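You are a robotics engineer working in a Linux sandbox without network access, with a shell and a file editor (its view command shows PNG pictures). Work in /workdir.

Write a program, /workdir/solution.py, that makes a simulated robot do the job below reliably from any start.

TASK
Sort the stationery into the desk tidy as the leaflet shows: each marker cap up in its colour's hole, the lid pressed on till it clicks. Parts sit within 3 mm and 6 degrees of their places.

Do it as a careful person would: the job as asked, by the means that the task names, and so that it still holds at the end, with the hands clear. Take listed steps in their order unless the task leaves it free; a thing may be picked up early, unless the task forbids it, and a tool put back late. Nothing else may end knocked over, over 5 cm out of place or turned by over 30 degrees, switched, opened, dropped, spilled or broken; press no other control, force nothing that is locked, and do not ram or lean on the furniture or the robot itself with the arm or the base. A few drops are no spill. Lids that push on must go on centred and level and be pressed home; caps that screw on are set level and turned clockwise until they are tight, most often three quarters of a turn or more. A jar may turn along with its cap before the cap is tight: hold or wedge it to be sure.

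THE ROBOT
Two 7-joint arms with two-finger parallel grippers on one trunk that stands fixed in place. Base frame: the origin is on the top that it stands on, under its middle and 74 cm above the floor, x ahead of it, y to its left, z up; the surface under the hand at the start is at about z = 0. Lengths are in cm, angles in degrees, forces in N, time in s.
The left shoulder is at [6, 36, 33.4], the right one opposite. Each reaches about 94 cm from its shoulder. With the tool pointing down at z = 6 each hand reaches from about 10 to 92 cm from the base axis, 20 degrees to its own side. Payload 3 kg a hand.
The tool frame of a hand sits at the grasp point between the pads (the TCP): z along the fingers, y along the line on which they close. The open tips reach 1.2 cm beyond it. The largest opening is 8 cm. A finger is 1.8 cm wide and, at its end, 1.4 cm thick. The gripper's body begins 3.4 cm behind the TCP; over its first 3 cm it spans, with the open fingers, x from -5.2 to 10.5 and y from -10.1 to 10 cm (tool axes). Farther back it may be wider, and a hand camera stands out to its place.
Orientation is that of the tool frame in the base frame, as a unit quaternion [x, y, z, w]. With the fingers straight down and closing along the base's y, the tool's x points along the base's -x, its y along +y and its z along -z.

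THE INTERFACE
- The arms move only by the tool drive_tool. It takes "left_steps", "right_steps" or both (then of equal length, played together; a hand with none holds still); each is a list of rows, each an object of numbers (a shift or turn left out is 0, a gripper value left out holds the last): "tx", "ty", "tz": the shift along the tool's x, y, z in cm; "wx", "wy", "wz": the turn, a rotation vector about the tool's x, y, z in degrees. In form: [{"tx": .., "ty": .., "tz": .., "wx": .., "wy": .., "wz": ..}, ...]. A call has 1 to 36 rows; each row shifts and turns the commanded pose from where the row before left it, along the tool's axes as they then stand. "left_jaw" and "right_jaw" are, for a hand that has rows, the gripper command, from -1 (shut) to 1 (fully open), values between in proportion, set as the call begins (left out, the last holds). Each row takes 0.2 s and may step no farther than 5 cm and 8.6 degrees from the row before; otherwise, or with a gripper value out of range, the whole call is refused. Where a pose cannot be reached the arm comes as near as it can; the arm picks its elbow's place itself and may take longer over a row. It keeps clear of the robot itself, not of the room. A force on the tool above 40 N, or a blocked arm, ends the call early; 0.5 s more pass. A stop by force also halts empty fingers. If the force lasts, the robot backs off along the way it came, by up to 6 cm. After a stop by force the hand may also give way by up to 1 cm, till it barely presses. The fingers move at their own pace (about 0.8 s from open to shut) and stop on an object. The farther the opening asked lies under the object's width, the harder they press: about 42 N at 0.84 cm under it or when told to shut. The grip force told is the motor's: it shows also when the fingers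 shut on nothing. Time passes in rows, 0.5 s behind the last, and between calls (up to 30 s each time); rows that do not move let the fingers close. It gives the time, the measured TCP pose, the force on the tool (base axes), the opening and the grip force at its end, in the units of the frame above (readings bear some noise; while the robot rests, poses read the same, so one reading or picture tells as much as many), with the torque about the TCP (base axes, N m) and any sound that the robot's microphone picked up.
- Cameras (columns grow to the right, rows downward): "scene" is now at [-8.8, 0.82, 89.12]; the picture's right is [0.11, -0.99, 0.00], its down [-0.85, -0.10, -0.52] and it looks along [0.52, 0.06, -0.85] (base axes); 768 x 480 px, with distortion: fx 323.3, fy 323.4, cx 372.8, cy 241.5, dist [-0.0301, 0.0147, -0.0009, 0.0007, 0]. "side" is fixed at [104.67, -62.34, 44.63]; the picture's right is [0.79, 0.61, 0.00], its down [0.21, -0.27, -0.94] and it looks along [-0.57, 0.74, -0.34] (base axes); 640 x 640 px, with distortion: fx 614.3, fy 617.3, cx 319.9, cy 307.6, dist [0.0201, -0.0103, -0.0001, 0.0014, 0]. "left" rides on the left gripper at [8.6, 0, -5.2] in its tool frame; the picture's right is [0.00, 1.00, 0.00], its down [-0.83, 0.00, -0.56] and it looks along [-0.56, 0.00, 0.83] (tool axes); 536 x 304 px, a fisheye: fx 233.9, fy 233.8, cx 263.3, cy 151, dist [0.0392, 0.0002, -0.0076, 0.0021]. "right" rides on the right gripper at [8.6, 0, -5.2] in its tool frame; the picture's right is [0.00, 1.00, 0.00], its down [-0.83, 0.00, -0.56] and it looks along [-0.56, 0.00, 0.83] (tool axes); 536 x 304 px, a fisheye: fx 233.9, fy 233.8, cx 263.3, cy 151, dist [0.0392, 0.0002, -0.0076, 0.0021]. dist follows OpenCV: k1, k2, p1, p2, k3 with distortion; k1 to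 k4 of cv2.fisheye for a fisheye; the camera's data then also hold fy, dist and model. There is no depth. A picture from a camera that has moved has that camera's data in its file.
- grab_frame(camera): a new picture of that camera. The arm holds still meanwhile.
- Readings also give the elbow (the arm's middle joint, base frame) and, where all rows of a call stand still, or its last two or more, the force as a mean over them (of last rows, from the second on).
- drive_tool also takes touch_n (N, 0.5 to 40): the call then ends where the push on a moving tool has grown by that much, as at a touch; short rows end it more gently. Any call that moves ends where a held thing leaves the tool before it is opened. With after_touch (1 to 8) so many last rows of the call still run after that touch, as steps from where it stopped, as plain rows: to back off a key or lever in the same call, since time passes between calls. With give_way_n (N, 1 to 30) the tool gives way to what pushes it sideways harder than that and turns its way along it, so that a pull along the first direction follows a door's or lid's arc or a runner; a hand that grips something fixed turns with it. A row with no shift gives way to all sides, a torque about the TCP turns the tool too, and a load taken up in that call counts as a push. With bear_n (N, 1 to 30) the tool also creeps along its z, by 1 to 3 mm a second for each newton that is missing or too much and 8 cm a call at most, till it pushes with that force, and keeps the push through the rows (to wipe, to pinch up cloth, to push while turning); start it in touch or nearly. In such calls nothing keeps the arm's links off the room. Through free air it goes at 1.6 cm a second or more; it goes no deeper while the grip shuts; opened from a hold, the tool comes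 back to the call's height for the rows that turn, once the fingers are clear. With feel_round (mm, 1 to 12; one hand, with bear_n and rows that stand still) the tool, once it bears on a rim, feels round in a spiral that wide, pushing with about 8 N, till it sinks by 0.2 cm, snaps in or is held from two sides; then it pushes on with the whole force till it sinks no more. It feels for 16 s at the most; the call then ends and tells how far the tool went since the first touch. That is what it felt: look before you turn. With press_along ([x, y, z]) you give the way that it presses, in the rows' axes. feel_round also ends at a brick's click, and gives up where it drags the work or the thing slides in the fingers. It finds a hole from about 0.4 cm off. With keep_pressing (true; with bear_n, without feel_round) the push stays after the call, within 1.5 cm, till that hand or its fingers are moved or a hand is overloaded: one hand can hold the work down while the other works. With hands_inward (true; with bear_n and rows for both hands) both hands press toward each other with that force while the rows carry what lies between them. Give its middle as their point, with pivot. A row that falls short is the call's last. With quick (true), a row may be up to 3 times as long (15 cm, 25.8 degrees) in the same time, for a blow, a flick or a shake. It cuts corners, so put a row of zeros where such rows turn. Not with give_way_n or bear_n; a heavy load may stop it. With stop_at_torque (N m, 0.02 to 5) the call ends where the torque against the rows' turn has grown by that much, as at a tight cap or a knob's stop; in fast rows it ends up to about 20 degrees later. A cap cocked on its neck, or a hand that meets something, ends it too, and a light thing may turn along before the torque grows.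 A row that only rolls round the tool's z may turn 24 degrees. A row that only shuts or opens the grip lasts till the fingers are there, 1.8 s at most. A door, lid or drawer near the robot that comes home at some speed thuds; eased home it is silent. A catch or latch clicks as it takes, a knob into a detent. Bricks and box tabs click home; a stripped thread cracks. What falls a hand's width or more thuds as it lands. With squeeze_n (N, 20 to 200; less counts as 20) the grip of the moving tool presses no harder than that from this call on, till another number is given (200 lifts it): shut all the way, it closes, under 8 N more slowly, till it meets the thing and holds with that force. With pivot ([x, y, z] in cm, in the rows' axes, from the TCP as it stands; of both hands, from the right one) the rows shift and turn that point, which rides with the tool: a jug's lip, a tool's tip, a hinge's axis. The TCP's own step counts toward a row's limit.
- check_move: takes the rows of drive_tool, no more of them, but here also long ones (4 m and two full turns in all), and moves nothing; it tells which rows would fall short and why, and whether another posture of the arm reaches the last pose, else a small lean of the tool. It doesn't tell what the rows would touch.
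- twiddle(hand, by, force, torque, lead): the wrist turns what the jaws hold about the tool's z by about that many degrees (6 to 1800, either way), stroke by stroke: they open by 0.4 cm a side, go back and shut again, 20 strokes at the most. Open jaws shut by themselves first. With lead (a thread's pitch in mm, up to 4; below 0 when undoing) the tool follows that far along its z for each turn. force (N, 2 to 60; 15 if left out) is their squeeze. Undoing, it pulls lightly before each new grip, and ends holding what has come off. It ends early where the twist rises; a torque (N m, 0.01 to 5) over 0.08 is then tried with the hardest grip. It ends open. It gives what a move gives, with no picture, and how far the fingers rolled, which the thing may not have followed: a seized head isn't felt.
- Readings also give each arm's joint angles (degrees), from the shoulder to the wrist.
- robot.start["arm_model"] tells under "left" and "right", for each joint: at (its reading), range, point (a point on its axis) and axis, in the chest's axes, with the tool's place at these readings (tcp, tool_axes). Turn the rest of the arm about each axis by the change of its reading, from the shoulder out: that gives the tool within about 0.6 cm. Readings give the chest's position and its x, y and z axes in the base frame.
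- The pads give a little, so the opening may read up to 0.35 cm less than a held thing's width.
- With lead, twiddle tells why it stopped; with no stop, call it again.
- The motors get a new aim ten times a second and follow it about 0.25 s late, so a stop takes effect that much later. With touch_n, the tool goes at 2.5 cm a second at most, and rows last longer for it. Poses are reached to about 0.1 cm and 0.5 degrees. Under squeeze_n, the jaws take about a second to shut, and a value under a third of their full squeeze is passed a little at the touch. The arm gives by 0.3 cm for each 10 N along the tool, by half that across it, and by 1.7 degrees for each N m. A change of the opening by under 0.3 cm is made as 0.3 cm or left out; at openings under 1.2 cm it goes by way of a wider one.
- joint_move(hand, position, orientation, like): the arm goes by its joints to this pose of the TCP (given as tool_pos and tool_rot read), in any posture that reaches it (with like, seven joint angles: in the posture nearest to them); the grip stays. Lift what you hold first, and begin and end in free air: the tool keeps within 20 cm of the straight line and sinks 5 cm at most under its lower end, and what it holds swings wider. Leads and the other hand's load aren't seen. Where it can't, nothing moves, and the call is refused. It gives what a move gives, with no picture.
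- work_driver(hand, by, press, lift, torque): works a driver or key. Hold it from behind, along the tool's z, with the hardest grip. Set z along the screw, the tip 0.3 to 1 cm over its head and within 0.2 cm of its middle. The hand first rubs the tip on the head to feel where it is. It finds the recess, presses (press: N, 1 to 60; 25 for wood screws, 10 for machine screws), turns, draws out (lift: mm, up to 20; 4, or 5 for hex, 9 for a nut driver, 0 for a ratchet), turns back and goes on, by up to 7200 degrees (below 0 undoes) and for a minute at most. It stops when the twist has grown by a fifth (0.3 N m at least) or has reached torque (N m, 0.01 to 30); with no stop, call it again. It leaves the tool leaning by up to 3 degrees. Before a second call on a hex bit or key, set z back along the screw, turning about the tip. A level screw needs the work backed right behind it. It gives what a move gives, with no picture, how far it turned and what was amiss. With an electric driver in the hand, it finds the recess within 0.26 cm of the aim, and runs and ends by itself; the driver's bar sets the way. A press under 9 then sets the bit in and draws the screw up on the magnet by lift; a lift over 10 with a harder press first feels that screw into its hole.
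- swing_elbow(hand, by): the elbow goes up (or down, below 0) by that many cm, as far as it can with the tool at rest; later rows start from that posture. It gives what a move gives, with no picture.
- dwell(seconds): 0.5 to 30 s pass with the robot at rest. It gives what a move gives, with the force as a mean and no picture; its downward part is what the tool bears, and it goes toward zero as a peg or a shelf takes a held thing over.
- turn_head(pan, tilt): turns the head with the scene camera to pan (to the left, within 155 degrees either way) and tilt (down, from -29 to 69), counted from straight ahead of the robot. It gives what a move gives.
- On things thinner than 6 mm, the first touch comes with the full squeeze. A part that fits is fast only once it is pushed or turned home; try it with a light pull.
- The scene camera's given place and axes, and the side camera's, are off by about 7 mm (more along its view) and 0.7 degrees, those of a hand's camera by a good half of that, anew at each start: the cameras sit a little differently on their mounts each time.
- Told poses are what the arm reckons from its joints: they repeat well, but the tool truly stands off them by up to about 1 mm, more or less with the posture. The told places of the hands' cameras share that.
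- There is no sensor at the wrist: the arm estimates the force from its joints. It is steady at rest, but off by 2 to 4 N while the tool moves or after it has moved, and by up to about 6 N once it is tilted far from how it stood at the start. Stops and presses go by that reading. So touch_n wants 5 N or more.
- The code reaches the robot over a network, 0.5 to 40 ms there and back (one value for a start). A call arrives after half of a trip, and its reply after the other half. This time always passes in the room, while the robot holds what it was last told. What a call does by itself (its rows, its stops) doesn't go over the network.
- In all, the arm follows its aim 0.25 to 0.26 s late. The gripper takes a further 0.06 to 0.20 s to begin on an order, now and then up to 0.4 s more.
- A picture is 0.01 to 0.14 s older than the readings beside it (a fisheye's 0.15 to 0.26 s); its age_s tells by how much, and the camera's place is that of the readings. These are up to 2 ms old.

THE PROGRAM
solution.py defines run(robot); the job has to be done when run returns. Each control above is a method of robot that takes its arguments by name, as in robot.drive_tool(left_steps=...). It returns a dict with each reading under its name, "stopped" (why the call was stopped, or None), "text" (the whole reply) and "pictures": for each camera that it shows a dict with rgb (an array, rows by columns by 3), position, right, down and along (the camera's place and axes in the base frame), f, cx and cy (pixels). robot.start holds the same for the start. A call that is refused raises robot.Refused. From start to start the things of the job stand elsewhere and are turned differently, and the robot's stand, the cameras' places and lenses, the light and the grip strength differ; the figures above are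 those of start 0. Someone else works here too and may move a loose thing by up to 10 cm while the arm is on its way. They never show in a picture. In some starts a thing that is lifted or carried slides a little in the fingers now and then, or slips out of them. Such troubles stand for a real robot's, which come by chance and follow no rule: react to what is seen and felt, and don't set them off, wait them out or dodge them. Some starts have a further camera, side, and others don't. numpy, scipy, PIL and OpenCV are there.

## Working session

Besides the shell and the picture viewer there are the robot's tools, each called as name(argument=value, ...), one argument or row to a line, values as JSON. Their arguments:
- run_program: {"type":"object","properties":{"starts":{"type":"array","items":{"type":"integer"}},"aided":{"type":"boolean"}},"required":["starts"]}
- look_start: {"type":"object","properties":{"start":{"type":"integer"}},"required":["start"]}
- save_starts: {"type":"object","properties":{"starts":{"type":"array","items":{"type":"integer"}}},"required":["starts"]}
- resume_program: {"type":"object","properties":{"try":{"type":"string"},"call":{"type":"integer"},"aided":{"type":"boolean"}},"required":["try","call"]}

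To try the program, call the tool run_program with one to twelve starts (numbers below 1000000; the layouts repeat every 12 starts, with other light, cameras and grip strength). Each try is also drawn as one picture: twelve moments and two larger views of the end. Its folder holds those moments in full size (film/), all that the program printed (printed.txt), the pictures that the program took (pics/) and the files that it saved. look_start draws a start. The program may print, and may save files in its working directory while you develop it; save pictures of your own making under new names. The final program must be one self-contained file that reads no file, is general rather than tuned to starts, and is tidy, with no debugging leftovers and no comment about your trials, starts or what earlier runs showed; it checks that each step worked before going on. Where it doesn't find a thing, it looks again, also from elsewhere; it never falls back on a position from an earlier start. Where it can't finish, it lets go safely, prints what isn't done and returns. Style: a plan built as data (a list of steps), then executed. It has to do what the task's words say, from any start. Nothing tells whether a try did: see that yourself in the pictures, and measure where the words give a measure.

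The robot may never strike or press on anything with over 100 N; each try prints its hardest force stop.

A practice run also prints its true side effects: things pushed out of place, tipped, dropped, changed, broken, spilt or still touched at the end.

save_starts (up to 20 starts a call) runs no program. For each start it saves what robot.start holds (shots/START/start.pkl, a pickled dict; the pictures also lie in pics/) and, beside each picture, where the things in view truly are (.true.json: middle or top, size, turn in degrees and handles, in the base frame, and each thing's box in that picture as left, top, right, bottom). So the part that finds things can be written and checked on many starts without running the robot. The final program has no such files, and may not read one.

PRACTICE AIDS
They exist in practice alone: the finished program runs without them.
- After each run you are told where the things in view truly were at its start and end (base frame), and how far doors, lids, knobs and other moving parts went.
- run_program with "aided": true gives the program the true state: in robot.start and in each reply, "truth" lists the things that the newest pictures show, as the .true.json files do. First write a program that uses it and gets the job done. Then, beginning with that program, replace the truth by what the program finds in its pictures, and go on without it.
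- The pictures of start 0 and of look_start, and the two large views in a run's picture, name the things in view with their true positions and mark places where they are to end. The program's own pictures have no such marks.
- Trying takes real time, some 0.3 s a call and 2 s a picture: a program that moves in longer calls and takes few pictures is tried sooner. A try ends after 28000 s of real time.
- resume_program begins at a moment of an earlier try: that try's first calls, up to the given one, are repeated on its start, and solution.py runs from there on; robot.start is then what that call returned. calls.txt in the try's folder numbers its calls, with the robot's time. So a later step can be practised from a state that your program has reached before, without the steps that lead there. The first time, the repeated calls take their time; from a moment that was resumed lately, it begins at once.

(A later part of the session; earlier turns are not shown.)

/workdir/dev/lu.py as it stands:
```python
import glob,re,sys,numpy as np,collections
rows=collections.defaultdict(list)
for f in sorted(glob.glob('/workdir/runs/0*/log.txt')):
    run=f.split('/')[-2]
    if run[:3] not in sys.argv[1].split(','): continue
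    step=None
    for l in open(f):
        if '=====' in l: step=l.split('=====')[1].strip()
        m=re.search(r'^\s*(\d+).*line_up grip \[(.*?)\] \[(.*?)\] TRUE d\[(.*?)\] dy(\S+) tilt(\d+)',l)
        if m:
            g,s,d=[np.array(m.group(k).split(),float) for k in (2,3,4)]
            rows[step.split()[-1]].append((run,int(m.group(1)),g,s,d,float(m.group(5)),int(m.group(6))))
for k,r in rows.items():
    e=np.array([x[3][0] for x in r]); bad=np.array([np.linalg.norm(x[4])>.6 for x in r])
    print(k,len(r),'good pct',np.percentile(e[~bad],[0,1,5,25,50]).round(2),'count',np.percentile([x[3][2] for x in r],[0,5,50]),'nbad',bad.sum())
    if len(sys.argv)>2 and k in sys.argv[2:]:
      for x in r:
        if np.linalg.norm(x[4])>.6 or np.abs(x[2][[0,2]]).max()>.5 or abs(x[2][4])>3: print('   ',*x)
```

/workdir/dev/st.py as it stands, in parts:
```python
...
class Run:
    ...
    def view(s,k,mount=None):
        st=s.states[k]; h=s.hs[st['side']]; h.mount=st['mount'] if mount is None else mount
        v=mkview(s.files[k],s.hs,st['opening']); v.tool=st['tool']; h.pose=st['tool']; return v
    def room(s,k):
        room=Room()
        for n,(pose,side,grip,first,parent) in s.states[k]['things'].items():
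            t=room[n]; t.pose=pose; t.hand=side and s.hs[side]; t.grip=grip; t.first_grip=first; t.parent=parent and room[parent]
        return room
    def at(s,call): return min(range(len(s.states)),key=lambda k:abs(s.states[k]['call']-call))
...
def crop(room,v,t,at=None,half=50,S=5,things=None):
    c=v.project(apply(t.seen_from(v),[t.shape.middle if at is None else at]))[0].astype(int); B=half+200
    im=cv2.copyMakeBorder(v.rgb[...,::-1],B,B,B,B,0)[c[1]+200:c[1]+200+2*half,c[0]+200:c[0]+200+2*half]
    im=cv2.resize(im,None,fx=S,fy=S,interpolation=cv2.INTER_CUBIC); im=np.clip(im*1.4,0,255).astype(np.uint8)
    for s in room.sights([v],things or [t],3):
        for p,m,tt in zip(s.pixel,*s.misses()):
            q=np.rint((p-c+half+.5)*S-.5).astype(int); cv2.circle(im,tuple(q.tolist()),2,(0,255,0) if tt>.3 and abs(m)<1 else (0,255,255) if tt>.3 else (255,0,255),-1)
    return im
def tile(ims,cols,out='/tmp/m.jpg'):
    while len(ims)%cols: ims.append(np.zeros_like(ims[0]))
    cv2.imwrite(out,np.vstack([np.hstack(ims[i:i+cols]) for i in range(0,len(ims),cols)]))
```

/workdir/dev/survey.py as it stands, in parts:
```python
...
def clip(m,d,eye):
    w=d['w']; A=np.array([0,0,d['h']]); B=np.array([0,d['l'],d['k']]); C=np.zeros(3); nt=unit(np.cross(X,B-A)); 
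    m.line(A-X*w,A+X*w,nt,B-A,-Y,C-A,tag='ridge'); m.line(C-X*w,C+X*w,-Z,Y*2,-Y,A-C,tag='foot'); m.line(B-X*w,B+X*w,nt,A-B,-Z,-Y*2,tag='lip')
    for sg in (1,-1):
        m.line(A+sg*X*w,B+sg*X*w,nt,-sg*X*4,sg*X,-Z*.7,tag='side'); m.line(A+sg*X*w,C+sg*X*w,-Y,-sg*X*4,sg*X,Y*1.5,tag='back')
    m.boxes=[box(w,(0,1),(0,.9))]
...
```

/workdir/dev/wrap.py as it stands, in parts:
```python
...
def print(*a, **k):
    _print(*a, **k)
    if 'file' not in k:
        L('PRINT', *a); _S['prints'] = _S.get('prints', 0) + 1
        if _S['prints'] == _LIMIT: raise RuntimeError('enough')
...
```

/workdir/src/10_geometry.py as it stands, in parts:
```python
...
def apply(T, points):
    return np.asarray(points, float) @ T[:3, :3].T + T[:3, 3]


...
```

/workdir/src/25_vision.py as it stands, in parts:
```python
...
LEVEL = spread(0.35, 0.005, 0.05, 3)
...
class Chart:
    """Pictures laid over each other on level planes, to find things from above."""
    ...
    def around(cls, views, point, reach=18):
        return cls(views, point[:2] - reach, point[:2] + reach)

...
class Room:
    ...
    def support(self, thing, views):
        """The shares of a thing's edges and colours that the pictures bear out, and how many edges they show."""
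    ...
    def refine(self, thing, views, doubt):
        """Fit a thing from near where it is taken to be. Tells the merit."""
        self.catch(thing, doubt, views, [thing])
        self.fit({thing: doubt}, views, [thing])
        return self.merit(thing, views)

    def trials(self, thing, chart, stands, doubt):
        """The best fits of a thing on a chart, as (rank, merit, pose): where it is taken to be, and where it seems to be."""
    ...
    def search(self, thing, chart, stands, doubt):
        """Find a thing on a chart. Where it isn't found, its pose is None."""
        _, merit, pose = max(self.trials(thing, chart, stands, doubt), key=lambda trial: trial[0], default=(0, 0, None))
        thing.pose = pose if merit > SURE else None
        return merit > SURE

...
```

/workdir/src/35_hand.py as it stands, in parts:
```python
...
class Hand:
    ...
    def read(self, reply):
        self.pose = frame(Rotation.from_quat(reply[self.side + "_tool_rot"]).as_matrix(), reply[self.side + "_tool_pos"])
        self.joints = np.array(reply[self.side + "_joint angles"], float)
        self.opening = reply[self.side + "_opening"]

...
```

```bash
cd /workdir && python3 dev/lu.py 019,020,021,022,023,024 pot divider marker block clip grid lid | cut -c1-200
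```

```text
pot 66 good pct [0.63 0.64 0.68 0.78 0.81] count [ 67.  87. 114.] nbad 4
    023_start168 145 [-0.09 -0.01  0.1   1.26  0.1   0.14] [  0.62   0.46 117.  ] [-0.11  0.21  1.45] -0.2 3
    023_start168 151 [-0.41  0.01  1.14  1.03  2.13 -0.49] [  0.89   0.68 110.  ] [-0.24  0.22  0.16] 0.7 3
    023_start168 165 [-0.42 -0.03  1.29  1.54  1.74 -0.27] [  0.82   0.78 111.  ] [-0.11  0.08  0.15] -0.1 1
    023_start168 171 [-0.4  -0.    1.31  1.36  2.01 -0.03] [  0.8    0.65 111.  ] [-0.09  0.11  0.07] 0.5 1
    024_start186 83 [0.17 0.01 0.15 0.31 0.19 0.03] [  0.53   0.77 113.  ] [ 0.08 -0.06  1.55] -0.2 0
    024_start186 95 [ 0.21 -0.01  0.68  1.3   1.2   0.68] [  0.66   0.83 111.  ] [ 0.08 -0.04  1.05] -1.0 1
    024_start186 101 [ 0.16 -0.03  1.3   2.3   0.65  0.14] [  0.68   0.88 113.  ] [ 0.11 -0.1   0.35] -0.5 2
    024_start186 115 [0.12 0.01 1.49 0.18 0.9  0.31] [  0.66   0.92 113.  ] [-0.06  0.02  0.26] -0.3 2
    024_start186 121 [ 0.2  -0.04  1.24  2.1   1.54  0.36] [  0.73   0.93 102.  ] [ 0.16 -0.12  0.37] -0.2 1
    024_start186 132 [ 0.12 -0.01  1.44  2.1   3.32 -0.05] [  0.63   0.94 117.  ] [ 0.05 -0.01  0.22] 0.2 1
    024_start186 136 [ 0.7  -0.01  0.06  2.78  4.47 -0.26] [  0.55   0.82 108.  ] [ 0.13 -0.68  1.54] 0.0 0
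grid 36 good pct [0.81 0.81 0.82 0.88 0.9 ] count [144.   146.25 153.  ] nbad 0
marker 128 good pct [0.79 0.81 0.84 0.9  0.93] count [13.  15.7 31.5] nbad 1
    024_start187 315 [ 0.11 -0.03 -0.12  0.07  7.24  0.08] [ 0.94  0.3  15.  ] [-0.01  0.    0.41] -0.4 24
    024_start187 317 [-0.16 -0.03 -0.04  0.2  -0.13  0.28] [ 0.68  0.17 38.  ] [0.53 0.37 0.03] -0.2 1
    024_start187 328 [ 0.09 -0.02 -0.12  0.36  6.93  0.21] [ 0.94  0.3  17.  ] [0.03 0.01 0.33] 0.3 24
    024_start187 333 [ 0.14  0.01 -0.16  0.22  7.01 -0.02] [ 0.94  0.16 14.  ] [0.1  0.08 0.3 ] 0.6 1
    024_start189 243 [ 0.27 -0.06 -0.04  0.49  4.14 -0.06] [ 1.    0.39 23.  ] [ 0.1  -0.06  0.31] 0.5 27
    024_start189 249 [ 0.27 -0.08  0.    1.09  4.21  0.33] [ 0.98  0.22 24.  ] [0.1  0.02 0.25] 0.9 1
    024_start191 394 [ 0.15  0.02 -0.11 -0.26  4.84  0.15] [ 1.    0.62 13.  ] [ 0.   -0.11  0.27] -0.3 3
case 58 good pct [0.68 0.69 0.73 0.9  0.96] count [15.   18.55 25.  ] nbad 8
block 62 good pct [0.51 0.51 0.76 0.88 0.93] count [56. 57. 58.] nbad 0
clip 58 good pct [0.65 0.66 0.7  0.76 0.8 ] count [42. 42. 44.] nbad 0
lid 32 good pct [0.82 0.83 0.86 0.9  0.94] count [38.   39.55 41.  ] nbad 0
    020_start160 1076 [-0.01 -0.01  1.08  1.78 -0.37 -0.05] [ 0.89  0.9  56.  ] [-0.    0.07  0.09] 0.2 0
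    020_start160 1081 [ 0.02 -0.01  1.02  1.59 -0.31 -0.01] [ 0.94  0.96 55.  ] [-0.05  0.09  0.11] 0.2 2
divider 76 good pct [0.8  0.8  0.81 0.9  0.96] count [ 5.  5. 24.] nbad 14
    022_start166 952 [ -0.18  -0.03   0.76   2.61 -10.37  -0.57] [0.92 0.51 5.  ] [-0.91  0.21  0.23] -1.4 1
    022_start166 968 [-2.700e-01 -1.000e-02  6.900e-01  2.060e+00 -1.063e+01 -6.300e-01] [0.85 0.56 5.  ] [-1.02  0.13  0.28] -1.1 1
    022_start166 970 [ 0.83  0.05  0.48 -1.54  0.08 -0.24] [ 0.82  0.18 10.  ] [ 0.46 -0.19 -0.9 ] 0.8 12
    024_start187 530 [ 0.81 -0.02 -0.5  -0.87 -2.52 -0.23] [ 0.61  0.77 28.  ] [ 0.62 -0.2   1.22] 0.5 2
    024_start187 541 [ 0.83 -0.01 -0.17 -0.24 -1.92 -0.56] [ 0.91  0.81 29.  ] [ 0.84 -0.22  0.95] 0.1 8
    024_start187 547 [ 0.84 -0.01 -0.25 -0.3  -0.44 -0.49] [ 0.9   0.81 27.  ] [ 0.97 -0.26  0.94] 0.6 9
    024_start187 561 [  0.55  -0.03  -0.47  -1.09 -11.29  -0.28] [ 0.95  0.81 26.  ] [ 0.52 -0.18  1.11] 0.8 16
    024_start187 566 [ 0.68 -0.01 -0.79 -1.11 -9.46 -0.29] [ 0.95  0.75 28.  ] [ 0.44 -0.17  1.55] 0.4 5
    024_start187 578 [ 0.01 -0.01  0.04 -0.95 -0.03 -0.66] [ 0.81  0.67 30.  ] [ 0.71 -0.29  0.53] 0.9 25
    024_start187 582 [ 0.43  0.   -0.35 -1.01 -9.96 -0.87] [ 0.85  0.76 30.  ] [ 1.01 -0.36  0.78] 0.7 34
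    024_start187 596 [ 0.02 -0.    0.07 -0.8  -0.01 -0.7 ] [ 0.79  0.68 30.  ] [ 0.81 -0.23  0.5 ] 0.4 25
    024_start187 602 [ 0.37 -0.01 -0.39 -0.88 -9.95 -0.86] [ 0.88  0.76 28.  ] [ 0.94 -0.31  0.91] 0.7 34
    024_start187 616 [ 7.500e-01 -1.000e-02 -2.600e-01 -3.200e-01 -1.142e+01 -7.600e-01] [ 0.91  0.74 23.  ] [ 1.1  -0.36  0.99] 0.8 25
    024_start187 622 [ 0.05 -0.02  0.53 -0.49 11.47 -0.21] [ 0.99  0.72 12.  ] [ 1.16 -0.33  0.24] -0.2 23
```

```bash
cd /workdir && for f in runs/0*/log.txt; do awk -v f=$f '/=====/{s=$4" "$5} /stop /&&!/stop touch/{print f, s, $0}' $f; done | grep -v "stop  \[" | cut -c1-230 | grep -v "^runs/0\(0[0-9]\)" | head -60
```

```text
runs/011_start132/log.txt pot    91  169.2    stop stopped in row 12 (left hand): the force on the tool changed [] [41.55, 0.06, 10.23] [-2.1, 1.1, -0.2]
runs/011_start132/log.txt grid   126  227.9    stop stopped in row 8 (right hand): the force on the tool changed [] [41.59, 0.0, 12.73] [-2.3, -1.8, 2.8]
runs/011_start132/log.txt green marker  141  257.9    stop stopped in row 11 (left hand): the force on the tool changed [] [53.55, 5.52, 2.09] [0.3, 0.1, 0.0]
runs/011_start132/log.txt blue marker  184  342.0    stop stopped in row 7 (right hand): the force on the tool changed [] [39.53, 2.23, 14.01] [-4.8, -1.2, 1.2]
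runs/011_start132/log.txt blue marker  186  345.5    stop stopped in row 4 (right hand): the arm was blocked; the comm [] [38.57, 4.32, 13.99] [-3.6, -2.9, 0.6]
runs/011_start132/log.txt blue marker  192  357.1    stop stopped in row 4 (right hand): the arm was blocked; the comm [] [36.89, 8.62, 16.86] [-2.9, -2.6, 0.6]
runs/011_start135/log.txt pot    93  173.4    stop stopped in row 12 (left hand): the force on the tool changed [] [46.5, -0.21, 9.93] [-0.3, 1.4, 0.5]
runs/011_start135/log.txt green marker  171  303.3    stop stopped in row 8 (left hand): the force on the tool changed  [] [48.7, 1.79, 13.7] [-1.2, 3.1, 0.9]
runs/011_start135/log.txt blue marker  186  334.1    stop stopped in row 12 (right hand): the force on the tool change [] [58.02, 10.45, 2.13] [-1.9, 0.7, 2.3]
runs/011_start135/log.txt blue marker  204  367.0    stop stopped in row 8 (right hand): the force on the tool changed [] [44.7, 2.04, 13.67] [-0.8, 1.9, 3.6]
runs/011_start135/log.txt blue marker  207  371.2    stop stopped in row 2 (right hand): the arm was blocked (upper ar [] [44.83, 5.33, 13.84] [-1.7, 1.0, -0.5]
runs/011_start135/log.txt blue marker  213  382.8    stop stopped in row 4 (right hand): the arm was blocked (forearm  [] [42.15, 8.5, 17.6] [-1.6, 1.9, 2.8]
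runs/011_start135/log.txt blue marker  219  393.2    stop stopped in row 6 (right hand): the arm was blocked; the comm [] [41.96, 8.44, 18.04] [-0.3, 1.2, 2.7]
runs/013_start134/log.txt grid   113  206.8    stop stopped in row 5 (right hand): the held thing left the tool; the commanded pose is now the measured one [] [54.53, -8.8, 11.19] [0.1, 0.8, -2.4] 0.0 [-0.7, 24.7, 29.2, 125.5, -21
runs/015_start147/log.txt second memo  605  975.3    stop stopped in row 3 (left hand): the held thing left the tool; the commanded pose is now the measured one [] [64.4, 28.37, 4.11] [-1.2, -1.3, -0.9] 1.81 [-1.9, 34.9, 8.8, 117.
runs/017_start147/log.txt first divider  355  617.9    stop stopped in row 4 (right hand): the held thing left the tool; the commanded pose is now the measured one [] [48.28, -22.54, 18.23] [0.3, -0.2, -2.3] 0.0 [-7.9, -3.4, 25.8,
runs/018_start146/log.txt second memo  643 1070.7    stop stopped in row 10 (left hand): the held thing left the tool; the commanded pose is now the measured one ['heard: thud'] [56.2, 25.24, 15.6] [2.4, -0.8, 0.4] 3.46 [15.6, 10.
runs/018_start146/log.txt pink clip  722 1191.3    stop stopped in row 7 (left hand): the held thing left the tool; the commanded pose is now the measured one ['heard: thud'] [58.94, 0.19, 20.23] [0.4, 0.2, -0.4] 4.67 [22.3, 24.2,
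runs/019_start154/log.txt pot    73  146.1    stop stopped in row 4 (left hand): the arm was blocked; the commanded pose is now the measured one [] [28.88, -14.64, 12.39] [-0.9, 1.8, -0.7] 2.58 [22.9, 27.0, 43.9, 125.7, -47.0, 39.
runs/019_start154/log.txt pot    97  198.1    stop stopped in row 4 (left hand): the arm was blocked (forearm on something outside); the commanded pose is now the measured one [] [29.14, -14.73, 11.34] [-1.7, 1.6, -0.4] 2.58 [11.7
runs/019_start154/log.txt pot   121  248.8    stop stopped in row 4 (left hand): the arm was blocked; the commanded pose is now the measured one [] [29.1, -14.75, 11.38] [0.8, 1.9, -1.0] 2.58 [12.1, 35.9, 55.4, 124.1, -59.4, 45.4,
runs/019_start154/log.txt pot   147  302.6    stop stopped in row 3 (left hand): the force on the tool passed its limit at 40 N (the readings are from after the stop); the commanded pose is now the measured one [] [28.45, -14.83, 
runs/020_start154/log.txt first memo  970 1609.2    stop stopped in row 5 (left hand): the held thing left the tool; the commanded pose is now the measured one [] [60.48, 18.14, 9.17] [-1.6, 1.4, -2.0] 3.97 [-1.7, 27.7, 19.2, 121.
runs/020_start154/log.txt first memo 1000 1672.8    stop stopped in row 5 (right hand): the held thing left the tool; the commanded pose is now the measured one [] [60.4, 18.18, 9.16] [1.4, -2.1, -0.3] 1.96 [31.9, 60.1, 21.0, 63.6
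runs/020_start161/log.txt case   545  925.6    stop stopped in row 28 (left hand): the arm was blocked; the commanded pose is now the measured one [] [43.95, 17.12, 39.56] [0.5, 0.7, -1.4] 0.3 [-24.6, -34.2, 42.8, 132.8, 22.9, 74.
runs/022_start164/log.txt blue marker  446  922.9    stop stopped in row 1 (right hand): the arm was blocked (upper arm on something outside); the commanded pose is now the measured one [] [45.27, 4.97, 15.37] [1.3, 2.1, 0.2] 2.2 
runs/023_start168/log.txt pot   173  303.9    stop stopped in row 3 (left hand): the held thing left the tool; the commanded pose is now the measured one [] [38.16, 0.31, 12.85] [-0.8, -0.4, -0.2] 0.0 [29.2, 9.6, 17.8, 143.3, -6.2
runs/024_start186/log.txt grid   260  430.9    stop stopped in row 4 (right hand): the held thing left the tool; the commanded pose is now the measured one ['heard: thud'] [45.35, -10.0, 19.95] [-1.5, -1.8, -0.1] 0.0 [3.0, -1.5, 3
runs/024_start187/log.txt second divider  628 1036.1    stop stopped in row 3 (right hand): the held thing left the tool; the commanded pose is now the measured one [] [42.96, 6.22, 11.34] [0.8, 0.1, 1.0] 0.0 [6.2, 31.7, 40.4, 118
runs/024_start190/log.txt grid   127  215.7    stop stopped in row 4 (right hand): the held thing left the tool; the commanded pose is now the measured one [] [54.45, -13.69, 10.26] [-0.2, -0.3, -1.3] 0.0 [16.9, 20.0, 7.4, 130.6, 
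runs/024_start191/log.txt grid   122  212.5    stop stopped in row 5 (right hand): the held thing left the tool; the commanded pose is now the measured one [] [49.42, -13.76, 10.99] [0.6, -0.2, -0.5] 0.0 [0.9, 14.8, 24.6, 139.6, -
runs/024_start191/log.txt pink clip  715 1250.5    stop stopped in row 18 (left hand): the held thing left the tool; the commanded pose is now the measured one ['heard: thud'] [41.51, 10.21, 18.46] [-0.5, -1.4, -0.1] 5.44 [13.4, -
```

```bash
cd /workdir && grep -n "===== pink clip" -A48 runs/024_start191/log.txt | cut -c1-240 | head -70; grep -h "choose.*clip" runs/0[12]*/log.txt | awk '{print $4,$5,$7}' | sort | uniq -c | sort -rn | head -20
```

```text
280: 698 1216.6 ===== pink clip
281- 698 1216.6  choose pink clip left 3 [0.  0.  1.2] 7.0 tilt 0 [41. 61.  5. 69. -5. 50. 26.]
282- 701 1227.7    travel left [ 59.92 -16.23   9.09] via 17 [ 36  54  11  72 -10  55  28] dev 5 elbow 8.4
283- 702 1227.7   search pink clip True [ 60.05 -16.3    0.89] y159.4 l0.0 [(1.37, 0.81), (1.32, 0.81), (0.86, 0.49), (0.57, 0.26)] TRUE d[ 0.05  0.   -0.01] dy-0.6 tilt5
284- 702 1227.7  approach [ 60.05 -16.3    0.89] y159.4 l0.0 [0. 0. 0. 0. 0. 0.] TRUE d[ 0.05  0.   -0.01] dy-0.6 tilt5
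285- 709 1237.8    stop touch [] [60.11, -16.36, 2.25] [-1.4, -1.2, 0.1] 8.01 
286- 711 1241.5    jaws 0 7.02 [ 60.14 -16.35   2.32]
287- 715 1250.5    stop stopped in row 18 (left hand): the held thing left the tool; the commanded pose is now the measured one ['heard: thud'] [41.51, 10.21, 18.46] [-0.5, -1.4, -0.1] 5.44 [13.4, -4.5, 22.9, 148.6, 3.3, 35.4, -56.4]
288- 715 1250.5 PRINT pink clip: stopped in row 18 (left hand): the held thing left the tool; the commanded pose is now the measured one
289- 717 1254.0    jaws 8 8.01 [41.51 10.21 18.47]
290- 721 1262.2    travel left [57. 51. 32.] via 32 [-14  -2  -2 123   0  59 -16] dev 2 elbow 12.5
291- 724 1270.7    travel right [42.48 10.19 17.39] via 32 [ 21  29  30 106   3  63  47] dev 15 elbow 6.9
292- 725 1273.2    jaws 8 8.01 [42.44 10.12 17.38]
293- 729 1279.0    travel right [41.7  11.15 17.39] via 17 [ 27  34  34  98 -27  77  -9] dev 22 elbow 9.8
294- 734 1286.7    joint_move right [ 44.7   17.39  12.86 122.23 -39.07  42.52 -73.48]
295- 735 1288.7    travel right [40.61 10.55 17.39] via 17 [ 42  18  16 122 -40  43 -73] dev 3 elbow 7.9
296- 736 1288.7   hunt pink clip [(array([42.6, 19.7,  6.8]), 97), (array([40.3, 19.7,  6.8]), 97), (array([43.7, 10.9,  5.4]), 45)] [(1.46, 0.91)]
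297- 739 1305.6    travel right [ 57. -45.  32.] via 32 [  3  -4 -13 125  -1  59  -9] dev 10 elbow 25.3
298- 742 1311.5    travel left [44.52 19.65 18.26] via 32 [  4   3  16 137   8  61  15] dev 10 elbow 11.3
299- 746 1316.8    travel left [42.87 17.84 18.26] via 18 [ 10  -1  22 143 -19  55 -34] dev 12 elbow 9.9
300- 750 1322.6    travel left [40.8  19.14 18.26] via 18 [ 10 -16  16 165 -38  18 -99] dev 10 elbow 7.2
301- 754 1331.1    travel left [42.16 19.63 18.25] via 18 [  2   0  19 141   9  60  15] dev 12 elbow 11.2
302- 758 1336.5    travel left [40.51 17.82 18.25] via 18 [  9  -5  24 147 -17  54 -35] dev 13 elbow 9.9
303- 762 1342.3    travel left [38.44 19.12 18.25] via 18 [ 13 -20  16 168 -36  19 -98] dev 11 elbow 5.4
304- 766 1351.3    travel left [57. 51. 32.] via 32 [ -9  -2  -7 123   0  59 -16] dev 2 elbow 12.5
305- 769 1359.6    travel right [45.47 10.88 16.84] via 32 [38 31  9 99 12 67 40] dev 4 elbow 7.7
306- 773 1365.4    travel right [43.99 12.68 16.84] via 17 [ 42  35  15  91 -18  76 -16] dev 4 elbow 10.6
307- 777 1371.2    travel right [41.96 11.54 16.84] via 17 [ 35  21  23 119 -44  45 -71] dev 10 elbow 7.9
308- 778 1371.2   confirm pink clip True [44.24 10.73  4.74] y-96.2 l42.9 TRUE d[ 0.1  -0.05  0.01] dy179.8 tilt141
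309- 778 1371.2 PRINT pink clip: there is no way to take the pink clip to its place
310- 783 1383.6    travel right [44.66 10.76 17.39] via 22 [ 35  30  13 100  11  66  41] dev 0 elbow 7.8
311- 787 1389.4    travel right [43.88 11.72 17.39] via 17 [ 40  33  17  94 -18  76 -16] dev 5 elbow 10.2
312- 791 1395.2    travel right [42.8  11.12 17.39] via 17 [ 33  21  24 118 -44  46 -72] dev 12 elbow 8.2
313- 792 1395.2 PRINT pink clip: there is no way to take the pink clip to its place
314- 797 1407.5    travel right [44.66 10.76 17.39] via 22 [ 34  30  14 100  10  66  41] dev 0 elbow 7.8
315- 801 1413.3    travel right [43.88 11.72 17.39] via 17 [ 38  34  20  94 -20  76 -14] dev 8 elbow 10.2
316- 805 1419.1    travel right [42.8  11.12 17.39] via 17 [ 30  22  27 118 -46  46 -71] dev 15 elbow 8.0
317- 806 1419.1 PRINT pink clip: there is no way to take the pink clip to its place
318- 811 1431.4    travel right [44.66 10.76 17.39] via 22 [ 32  30  16 100   9  66  42] dev 2 elbow 7.9
319- 815 1437.2    travel right [43.88 11.72 17.39] via 18 [ 36  34  22  94 -21  76 -14] dev 10 elbow 10.3
320- 819 1443.0    travel right [42.8  11.12 17.39] via 17 [ 28  22  29 118 -46  46 -71] dev 17 elbow 8.0
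321- 820 1443.0 ===== green clip
322- 820 1443.0  choose green clip left 1 [ 0.  -2.5  1.5] 4.05 tilt 0 [ -2.  32.   0. 126.  -1.  22. -68.]
323- 823 1452.9    travel right [ 57. -45.  32.] via 32 [ -9  -4  -1 125   0  59 -10] dev 1 elbow 25.1
324- 826 1460.4    travel left [60.62 37.61  9.4 ] via 32 [ -2  23   0 128   0  30 -68] dev 0 elbow 10.3
325- 827 1462.9    jaws 5.4 5.29 [60.64 37.48  9.34]
326- 828 1462.9   search green clip True [59.53 39.77  0.9 ] y24.1 l0.0 [(1.35, 0.81), (1.3, 0.81), (0.59, 0.25), (0.5, 0.18)] TRUE d[ 0.03 -0.03 -0.  ] dy-0.9 tilt5
327- 828 1462.9  approach [59.53 39.77  0.9 ] y24.1 l0.0 [0. 0. 0. 0. 0. 0.] TRUE d[ 0.03 -0.03 -0.  ] dy-0.9 tilt5
328- 832 1471.4    jaws 0 4.05 [60.49 37.56  2.38]
--
339: 866 1515.5 ===== pink clip
340- 866 1515.5 PRINT pink clip: there is no way to take the pink clip to its place
341- 871 1528.1    travel left [57. 51. 32.] via 32 [  0  -2 -16 123  -1  59 -16] dev 11 elbow 12.5
342- 874 1536.6    travel right [44.66 10.76 17.39] via 32 [ 27  31  22 100   5  66  45] dev 9 elbow 7.9
343- 878 1542.4    travel right [43.88 11.72 17.39] via 17 [ 32  35  28  93 -24  77 -12] dev 16 elbow 10.3
344- 882 1548.1    travel right [42.8  11.12 17.39] via 17 [ 23  23  35 118 -49  48 -70] dev 23 elbow 8.0
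345- 883 1548.1 PRINT pink clip: there is no way to take the pink clip to its place
346- 888 1560.4    travel right [44.66 10.76 17.39] via 22 [ 25  31  24 100   4  66  45] dev 10 elbow 7.9
347- 892 1566.2    travel right [43.88 11.72 17.39] via 17 [ 31  36  29  93 -25  78 -12] dev 17 elbow 10.3
348- 896 1572.0    travel right [42.8  11.12 17.39] via 17 [ 20  24  38 118 -50  49 -69] dev 26 elbow 8.1
349- 897 1572.0 PRINT pink clip: there is no way to take the pink clip to its place
350- 900 1581.4    travel right [ 57. -45.  32.] via 32 [-18  -4   8 126   1  59 -11] dev 10 elbow 25.0
351- 900 1581.4 PRINT Not done: pink clip, lid
352- 900 1581.4 Traceback (most recent call last):
353-  File "solution.py", line 1753, in do
354-    hand, tool = self.approach(step)
355-                 ~~~~~~~~~~~~~^^^^^^
356-  File "solution.py", line 1841, in g
357-    r = f(s, *a, **k)
358-  File "solution.py", line 1528, in approach
     32 pink clip 3
     29 green clip 1
     10 pink clip 5
      8 green clip 5
      3 pink clip 31
      2 green clip 0
      1 pink clip 0
      1 green clip 3
      1 green clip 2
```

```bash
cd /workdir && cat > dev/t40.py <<'E'
exec(open('/workdir/dev/st.py').read())
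r=Run('024_start191'); k=r.at(778); room=r.room(k+1)
ims=[crop(room,r.view(j),room['pink clip'],half=70,S=3) for j in (k-2,k-1,k)]
tile(ims,3); print(room['pink clip'].pose)
E
OMP_NUM_THREADS=1 python3 dev/t40.py
```

```text
[[-0.11  0.73 -0.68 44.24]
 [-0.99 -0.1   0.05 10.73]
 [-0.03  0.68  0.73  4.74]
 [ 0.    0.    0.    1.  ]]
```

View /tmp/m.jpg

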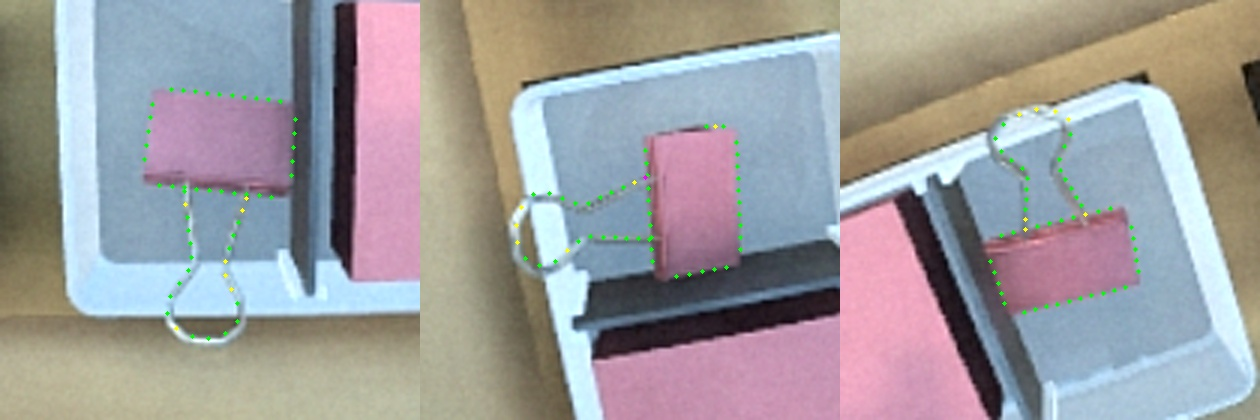

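```bash
cd /workdir && cat > dev/t41.py <<'E'
exec(open('/workdir/dev/st.py').read())
import re
for run in sorted(glob.glob('/workdir/runs/024_*'))[int(sys.argv[1])::2]:
    r=Run(os.path.basename(run)); step=None
    for l in open(run+'/log.txt'):
        if '=====' in l: step=l.split('=====')[1].strip()
        m=re.search(r'^\s*(\d+).* approach .*TRUE d\[(.*?)\]',l)
        if m and ('case' in step or 'divider' in step):
            k=r.at(int(m.group(1))); room=r.room(k); t=room[step]; v=r.view(k); before=t.pose; mid=t.middle
            allv=r.room(k+1)[step]
            s0=room.support(t,[v]); tr=room.trials(t,Chart.around([v],mid,13),[t.stand],LEVEL); tr.sort(key=lambda x:-x[0])
            print(run[-3:],step,np.round(s0,2),[(round(a,2),round(b,2),round(float(np.linalg.norm(apply(p,t.shape.middle)-mid)),2)) for a,b,p in [(float(a),float(b),p) for a,b,p in tr]],m.group(2))
E
for k in 0 1; do OMP_NUM_THREADS=1 python3 dev/t41.py $k > /tmp/o$k & done; wait; cat /tmp/o0 /tmp/o1 | sort -k2,3 | cut -c1-190
```

```text
180 case [ 0.96  0.98 55.  ] [(1.5, 0.95, 0.03), (1.45, 0.95, 0.05), (1.24, 0.81, 2.58), (1.09, 0.66, 3.08)] -0.07 -0.04  0.03
181 case [ 0.61  0.97 56.  ] [(1.51, 0.95, 0.08), (1.46, 0.94, 0.77), (1.3, 0.86, 1.48), (1.11, 0.65, 2.84)]  0.07 -0.03  0.03
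182 case [ 1.    0.98 55.  ] [(1.5, 0.95, 0.03), (1.45, 0.95, 0.03), (1.24, 0.81, 2.74), (1.14, 0.71, 2.13)]  0.03 -0.02  0.03
183 case [ 0.96  0.98 56.  ] [(1.52, 0.95, 0.05), (1.45, 0.93, 0.51), (1.29, 0.86, 2.45), (1.17, 0.73, 3.11)]  0.02 -0.05  0.02
184 case [ 0.49  0.98 54.  ] [(1.52, 0.95, 0.1), (1.45, 0.93, 0.5), (1.23, 0.79, 2.87), (1.14, 0.68, 2.93)] 0.1  0.05 0.02
185 case [ 0.99  0.98 58.  ] [(1.52, 0.95, 0.02), (1.47, 0.95, 0.02), (1.25, 0.81, 2.71), (1.12, 0.69, 3.51)]  0.1  -0.04  0.02
186 case [ 0.92  0.98 55.  ] [(1.49, 0.94, 0.05), (1.36, 0.86, 0.89), (1.25, 0.82, 2.37), (1.1, 0.66, 2.95)]  0.01 -0.06  0.02
187 case [ 0.49  0.98 55.  ] [(1.51, 0.95, 0.11), (1.48, 0.96, 0.1), (1.29, 0.85, 2.83), (1.22, 0.76, 2.29)] -0.07  0.03  0.02
188 case [ 0.08  0.73 55.  ] [(1.44, 0.96, 5.58), (1.31, 0.77, 0.63), (1.1, 0.62, 2.35), (1.08, 0.71, 1.17)] -5.62 -0.66  0.03
188 case [ 0.98  0.98 52.  ] [(1.48, 0.95, 0.14), (1.42, 0.93, 0.07), (1.12, 0.65, 2.67), (1.02, 0.53, 2.26)] -0.1   0.05  0.13
189 case [ 0.93  0.98 54.  ] [(1.48, 0.93, 0.06), (1.4, 0.9, 0.86), (1.3, 0.86, 1.98), (1.14, 0.71, 2.87)] 0.08 0.   0.02
191 case [ 0.59  0.98 55.  ] [(1.41, 0.85, 0.2), (1.37, 0.85, 0.21), (1.14, 0.7, 2.36), (1.05, 0.6, 3.14)]  0.07 -0.03  0.03
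180 first divider [ 0.98  0.54 54.  ] [(1.56, 0.86, 0.02), (1.08, 0.58, 7.87), (0.99, 0.49, 13.01), (0.9, 0.41, 2.58)]  0.   -0.02 -0.06
181 first divider [ 0.86  0.58 53.  ] [(1.55, 0.85, 0.05), (1.26, 0.75, 2.34), (1.24, 0.74, 7.96), (1.06, 0.54, 13.29)]  0.1   0.02 -0.06
182 first divider [ 0.53  0.66 53.  ] [(1.52, 0.84, 0.27), (1.35, 0.86, 1.09), (1.14, 0.6, 13.09), (0.96, 0.5, 8.58)]  0.08 -0.06 -0.07
183 first divider [ 0.34  0.82 54.  ] [(1.5, 0.82, 0.12), (1.2, 0.72, 1.8), (0.91, 0.42, 5.33), (0.79, 0.3, 2.93)]  0.04 -0.04 -0.04
184 first divider [ 0.39  0.83 48.  ] [(1.63, 0.94, 0.11), (1.26, 0.75, 2.24), (1.14, 0.64, 3.44), (1.14, 0.61, 5.34)]  0.05 -0.01 -0.05
185 first divider [ 0.5   0.93 52.  ] [(1.57, 0.92, 0.16), (1.39, 0.88, 0.52), (1.13, 0.63, 5.38), (0.87, 0.39, 2.91)] -0.08 -0.03 -0.04
186 first divider [ 0.72  0.63 46.  ] [(1.52, 0.87, 0.09), (1.36, 0.87, 0.09), (1.0, 0.53, 4.19), (1.0, 0.51, 3.05)] -0.12  0.06 -0.06
187 first divider [ 0.83  0.61 52.  ] [(1.49, 0.8, 0.04), (1.3, 0.8, 0.56), (1.01, 0.51, 5.39), (0.93, 0.43, 3.1)]  0.01 -0.06 -0.04
188 first divider [ 0.62  0.55 53.  ] [(1.38, 0.76, 0.07), (1.17, 0.6, 9.56), (1.1, 0.55, 7.24), (1.05, 0.53, 6.36)]  0.11  0.01 -0.05
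189 first divider [ 0.19  0.76 52.  ] [(1.57, 0.89, 0.14), (1.18, 0.62, 5.4), (1.13, 0.63, 5.08), (1.09, 0.59, 2.75)]  0.03 -0.06 -0.05
191 first divider [ 0.88  0.48 52.  ] [(1.43, 0.73, 0.02), (1.2, 0.73, 0.02), (0.98, 0.48, 12.68), (0.97, 0.52, 7.35)]  0.08 -0.02 -0.05
180 second divider [ 0.54  0.65 53.  ] [(1.46, 0.91, 0.07), (1.39, 0.91, 0.56), (1.07, 0.57, 4.85), (1.02, 0.53, 2.99)] -0.02 -0.06 -0.04
181 second divider [ 0.88  0.57 53.  ] [(1.42, 0.85, 0.04), (1.4, 0.89, 0.57), (1.16, 0.64, 4.75), (1.15, 0.65, 2.95)]  0.06 -0.03 -0.04
182 second divider [ 0.51  0.73 53.  ] [(1.46, 0.92, 0.28), (1.39, 0.91, 1.07), (0.9, 0.43, 4.06), (0.86, 0.4, 2.88)]  0.02 -0.11 -0.04
183 second divider [ 0.84  0.61 53.  ] [(1.41, 0.83, 0.03), (1.35, 0.83, 0.03), (1.07, 0.54, 13.39), (1.0, 0.5, 6.97)]  0.1  -0.02 -0.06
184 second divider [ 0.86  0.5  48.  ] [(1.33, 0.76, 0.05), (1.07, 0.55, 7.19), (0.98, 0.46, 13.53), (0.89, 0.38, 1.66)]  0.09 -0.03 -0.06
185 second divider [ 0.54  0.8  50.  ] [(1.48, 0.94, 0.09), (1.29, 0.8, 2.15), (0.99, 0.5, 5.98), (0.94, 0.45, 7.05)] -0.   -0.04 -0.06
186 second divider [ 0.79  0.72 52.  ] [(1.49, 0.93, 0.04), (1.45, 0.94, 0.09), (1.37, 0.86, 1.08), (1.03, 0.53, 13.03)] -0.09  0.01 -0.12
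187 second divider [ 0.24  0.61 38.  ] [(1.36, 0.82, 0.2), (1.11, 0.62, 6.59), (1.06, 0.61, 7.06), (1.04, 0.6, 6.87)]  0.03 -0.07 -0.06
187 second divider [ 0.9   0.52 52.  ] [(1.35, 0.79, 0.06), (1.04, 0.54, 7.28), (1.02, 0.53, 6.04), (0.79, 0.31, 2.32)]  0.07 -0.07 -0.07
188 second divider [ 0.51  0.84 37.  ] [(1.21, 0.64, 0.32), (1.21, 0.71, 4.75), (0.99, 0.47, 4.81), (0.82, 0.33, 6.52)]  0.   -0.13 -0.06
188 second divider [ 0.85  0.55 38.  ] [(1.46, 0.91, 0.02), (1.41, 0.85, 3.85), (1.4, 0.79, 0.05), (1.24, 0.7, 2.84)]  0.03 -0.    0.1 
188 second divider [ 0.88  0.47 38.  ] [(1.22, 0.69, 0.12), (1.17, 0.69, 0.12), (0.98, 0.53, 9.8), (0.45, 0.0, 9.74)] 0.11 0.   0.18
189 second divider [ 0.3   0.94 52.  ] [(1.44, 0.85, 0.13), (1.35, 0.81, 0.64), (1.11, 0.59, 6.86), (1.08, 0.54, 13.4)]  0.03 -0.07 -0.06
191 second divider [ 0.26  0.9  52.  ] [(1.35, 0.85, 0.89), (1.35, 0.8, 0.12), (1.01, 0.52, 4.64), (0.86, 0.4, 2.93)]  0.   -0.01 -0.04Traceback (most recent call last):
  File "/workdir/dev/t41.py", line 10, in <module>
    allv=r.room(k+1)[step]
         ~~~~~~^^^^^
  File "<string>", line 13, in room
IndexError: list index out of range
```

```bash
cd /workdir && cat > dev/t41.py <<'E'
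exec(open('/workdir/dev/st.py').read())
import re,collections
out=collections.defaultdict(list)
for run in sorted(glob.glob('/workdir/runs/02[34]_*')):
    r=Run(os.path.basename(run)); step=None
    for l in open(run+'/log.txt'):
        if '=====' in l: step=l.split('=====')[1].strip()
        m=re.search(r'^\s*(\d+).* approach .*TRUE d\[(.*?)\]',l)
        if m and ('case' in step or 'divider' in step):
            k=r.at(int(m.group(1))); room=r.room(k); t=room[step]; vs=[r.view(j) for j in range(k-3,k+1)]
            if t.pose is None: continue
            room.refine(t,vs,LEVEL); out[step.split()[-1]].append(round(float(room.support(t,vs[-1:])[0]),2))
for k,v in out.items(): print(k,sorted(v))
E
OMP_NUM_THREADS=1 python3 dev/t41.py
```

```text
case [0.06, 0.84, 0.85, 0.9, 0.92, 0.96, 0.96, 0.98, 0.99, 0.99, 0.99, 1.0, 1.0]
divider [0.35, 0.83, 0.83, 0.85, 0.87, 0.88, 0.89, 0.9, 0.93, 0.94, 0.94, 0.94, 0.95, 0.95, 0.95, 0.96, 0.96, 0.97, 0.97, 0.97, 0.97, 0.97, 0.97, 0.99, 0.99, 1.0, 1.0, 1.0]
```

```bash
cd /workdir && grep -n "===== second divider" -A30 runs/024_start187/log.txt | cut -c1-220 | head -40; cat > dev/t40.py <<'E'
exec(open('/workdir/dev/st.py').read())
r=Run('024_start187'); 
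def full(k): return cv2.resize(np.clip(r.view(k).rgb[...,::-1]*1.3,0,255).astype(np.uint8),None,fx=1.3,fy=1.3)
ks=[k for k,s in enumerate(r.states) if s['step']=='second divider']
k1=[k for k,s in enumerate(r.states) if s['step']=='first divider' and 'fitted' in s]
print([r.states[k]['call'] for k in ks],[r.states[k]['call'] for k in k1])
tile([full(ks[1]),full(k1[0]),full(ks[4]),full(ks[5])],2)
E
OMP_NUM_THREADS=1 python3 dev/t40.py
```

```text
207: 493  854.7 ===== second divider
208- 496  864.5    travel left [57. 51. 32.] via 32 [ -3  -2 -13 123  -1  59 -16] dev 8 elbow 12.5
209- 499  870.8    travel right [ 49.75 -17.68  14.82] via 32 [ 11  15  10 127   6  60  17] dev 3 elbow 12.3
210- 500  873.1    jaws 8 7.99 [ 49.67 -17.65  14.79]
211- 504  878.4    travel right [ 48.23 -16.    14.82] via 15 [ 15  12  16 132 -25  54 -32] dev 8 elbow 13.1
212- 508  883.7    travel right [ 46.31 -17.21  14.82] via 15 [  9   1  13 152 -57  18 -84] dev 6 elbow 10.9
213- 509  883.7  choose second divider right 1 [0.  0.  3.5] 0.2 tilt 0 [ 19.  20.   3. 144.  -4.  16.  27.]
214- 512  894.3    travel right [ 47.99 -17.74  11.88] via 15 [ 11   9  12 146  -4  26  26] dev 6 elbow 10.1
215- 513  896.6    jaws 1.9 1.9 [ 48.06 -17.7   11.86]
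216- 514  896.6   search second divider True [ 48.07 -17.77   1.38] y90.0 l0.0 [(1.51, 0.91), (1.45, 0.9), (0.65, 0.21), (1.07, 0.65)] TRUE d[ 0.07 -0.07 -0.07] dy0.0 tilt0
217- 514  896.6  approach [ 48.07 -17.77   1.38] y90.0 l0.0 [0. 0. 0. 0. 0. 0.] TRUE d[ 0.07 -0.07 -0.07] dy0.0 tilt0
218- 520  906.8    jaws 0 0.17 [ 48.1  -17.77   4.92]
219- 525  920.3    travel right [43.08  6.67 14.95] via 15 [  14   22   35  124  -20   39 -105] dev 20 elbow 12.5
220- 526  920.3   line_up grip [ 0.37 -0.03  0.21 -0.52  0.72 -0.17] [ 0.8   0.82 22.  ] TRUE d[ 0.28 -0.09  0.52] dy-0.0 tilt1 | parent [ 0.9   0.82 74.  ] TRUE d[-0.1   0.15 -0.07] dy0.7 tilt0 drift [-0.01 -0.02 -0.06 
221- 530  924.5   line_up grip [ 0.81 -0.02 -0.5  -0.87 -2.52 -0.23] [ 0.61  0.77 28.  ] TRUE d[ 0.62 -0.2   1.22] dy0.5 tilt2 | parent [ 0.85  0.89 56.  ] TRUE d[-0.1   0.15 -0.07] dy0.7 tilt0 drift [ 0.08 -0.04 -0.   -
222- 536  931.6    stop touch [] [42.31, 6.82, 10.25] [0.7, 0.1, 0.5] 0.14 
223- 536  931.6   lower False entry 1 height 0.00 [-0.09  0.02  5.04]
224- 540  935.7    travel right [42.13  6.8  14.38] via 14 [  16   21   34  126  -23   36 -101] dev 19 elbow 10.6
225- 541  935.7   line_up grip [ 0.83 -0.01 -0.17 -0.24 -1.92 -0.56] [ 0.91  0.81 29.  ] TRUE d[ 0.84 -0.22  0.95] dy0.1 tilt8 | parent [ 0.99  0.81 89.  ] TRUE d[ 0.    0.05 -0.07] dy0.7 tilt0 drift [-0.03 -0.12  0.07 -
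226- 547  942.1   line_up grip [ 0.84 -0.01 -0.25 -0.3  -0.44 -0.49] [ 0.9   0.81 27.  ] TRUE d[ 0.97 -0.26  0.94] dy0.6 tilt9 | parent [ 0.88  0.9  71.  ] TRUE d[ 0.    0.05 -0.07] dy0.7 tilt0 drift [-0.01 -0.13  0.1  -
227- 556  954.6    stop touch [] [42.44, 6.74, 9.71] [1.0, 0.1, 0.2] 0.14 
228- 556  954.6   lower False entry 5 height 0.00 [0.12 0.02 4.14]
229- 560  959.1    travel right [42.22  6.83 14.66] via 15 [  14   22   35  125  -21   38 -103] dev 21 elbow 11.6
230- 561  959.1   line_up grip [  0.55  -0.03  -0.47  -1.09 -11.29  -0.28] [ 0.95  0.81 26.  ] TRUE d[ 0.52 -0.18  1.11] dy0.8 tilt16 | parent [ 0.98  0.77 89.  ] TRUE d[ 0.    0.05 -0.07] dy0.7 tilt0 drift [-0.04 -0.1  
231- 566  964.4   line_up grip [ 0.68 -0.01 -0.79 -1.11 -9.46 -0.29] [ 0.95  0.75 28.  ] TRUE d[ 0.44 -0.17  1.55] dy0.4 tilt5 | parent [ 0.98  0.81 82.  ] TRUE d[ 0.    0.05 -0.07] dy0.7 tilt0 drift [-0.01 -0.14  0.08 -
232- 573  973.8    stop touch [] [42.85, 6.53, 9.34] [2.5, -0.5, 0.0] 0.17 
233- 573  973.8   lower False entry 5 height 0.00 [ 0.4  -0.04  4.42]
234- 577  977.9    travel right [41.89  6.86 13.97] via 14 [ 21  20  29 128 -33  33 -91] dev 16 elbow 8.5
235- 578  977.9   line_up grip [ 0.01 -0.01  0.04 -0.95 -0.03 -0.66] [ 0.81  0.67 30.  ] TRUE d[ 0.71 -0.29  0.53] dy0.9 tilt25 | parent [ 0.98  0.85 89.  ] TRUE d[ 0.1   0.05 -0.07] dy0.7 tilt0 drift [-0.03 -0.17  0.05 
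236- 582  982.0   line_up grip [ 0.43  0.   -0.35 -1.01 -9.96 -0.87] [ 0.85  0.76 30.  ] TRUE d[ 1.01 -0.36  0.78] dy0.7 tilt34 | parent [ 0.81  0.91 55.  ] TRUE d[ 0.1   0.05 -0.07] dy0.7 tilt0 drift [ 0.07 -0.18  0.09 
237- 591  994.8    stop touch [] [42.96, 6.62, 9.07] [0.5, 0.2, 0.8] 0.17 
[501, 505, 509, 514, 526, 530, 541, 547, 561, 566, 578, 582, 596, 602, 616, 622, 637, 641, 645, 652, 656, 660, 664, 668, 672, 676, 680, 684, 688, 692, 698, 702, 706, 713, 717, 721, 729, 736, 740, 746, 754, 758, 762, 769, 773, 777, 781, 785, 789, 797, 833, 843, 847, 851, 858, 864, 874, 878, 882] [462, 468]
```

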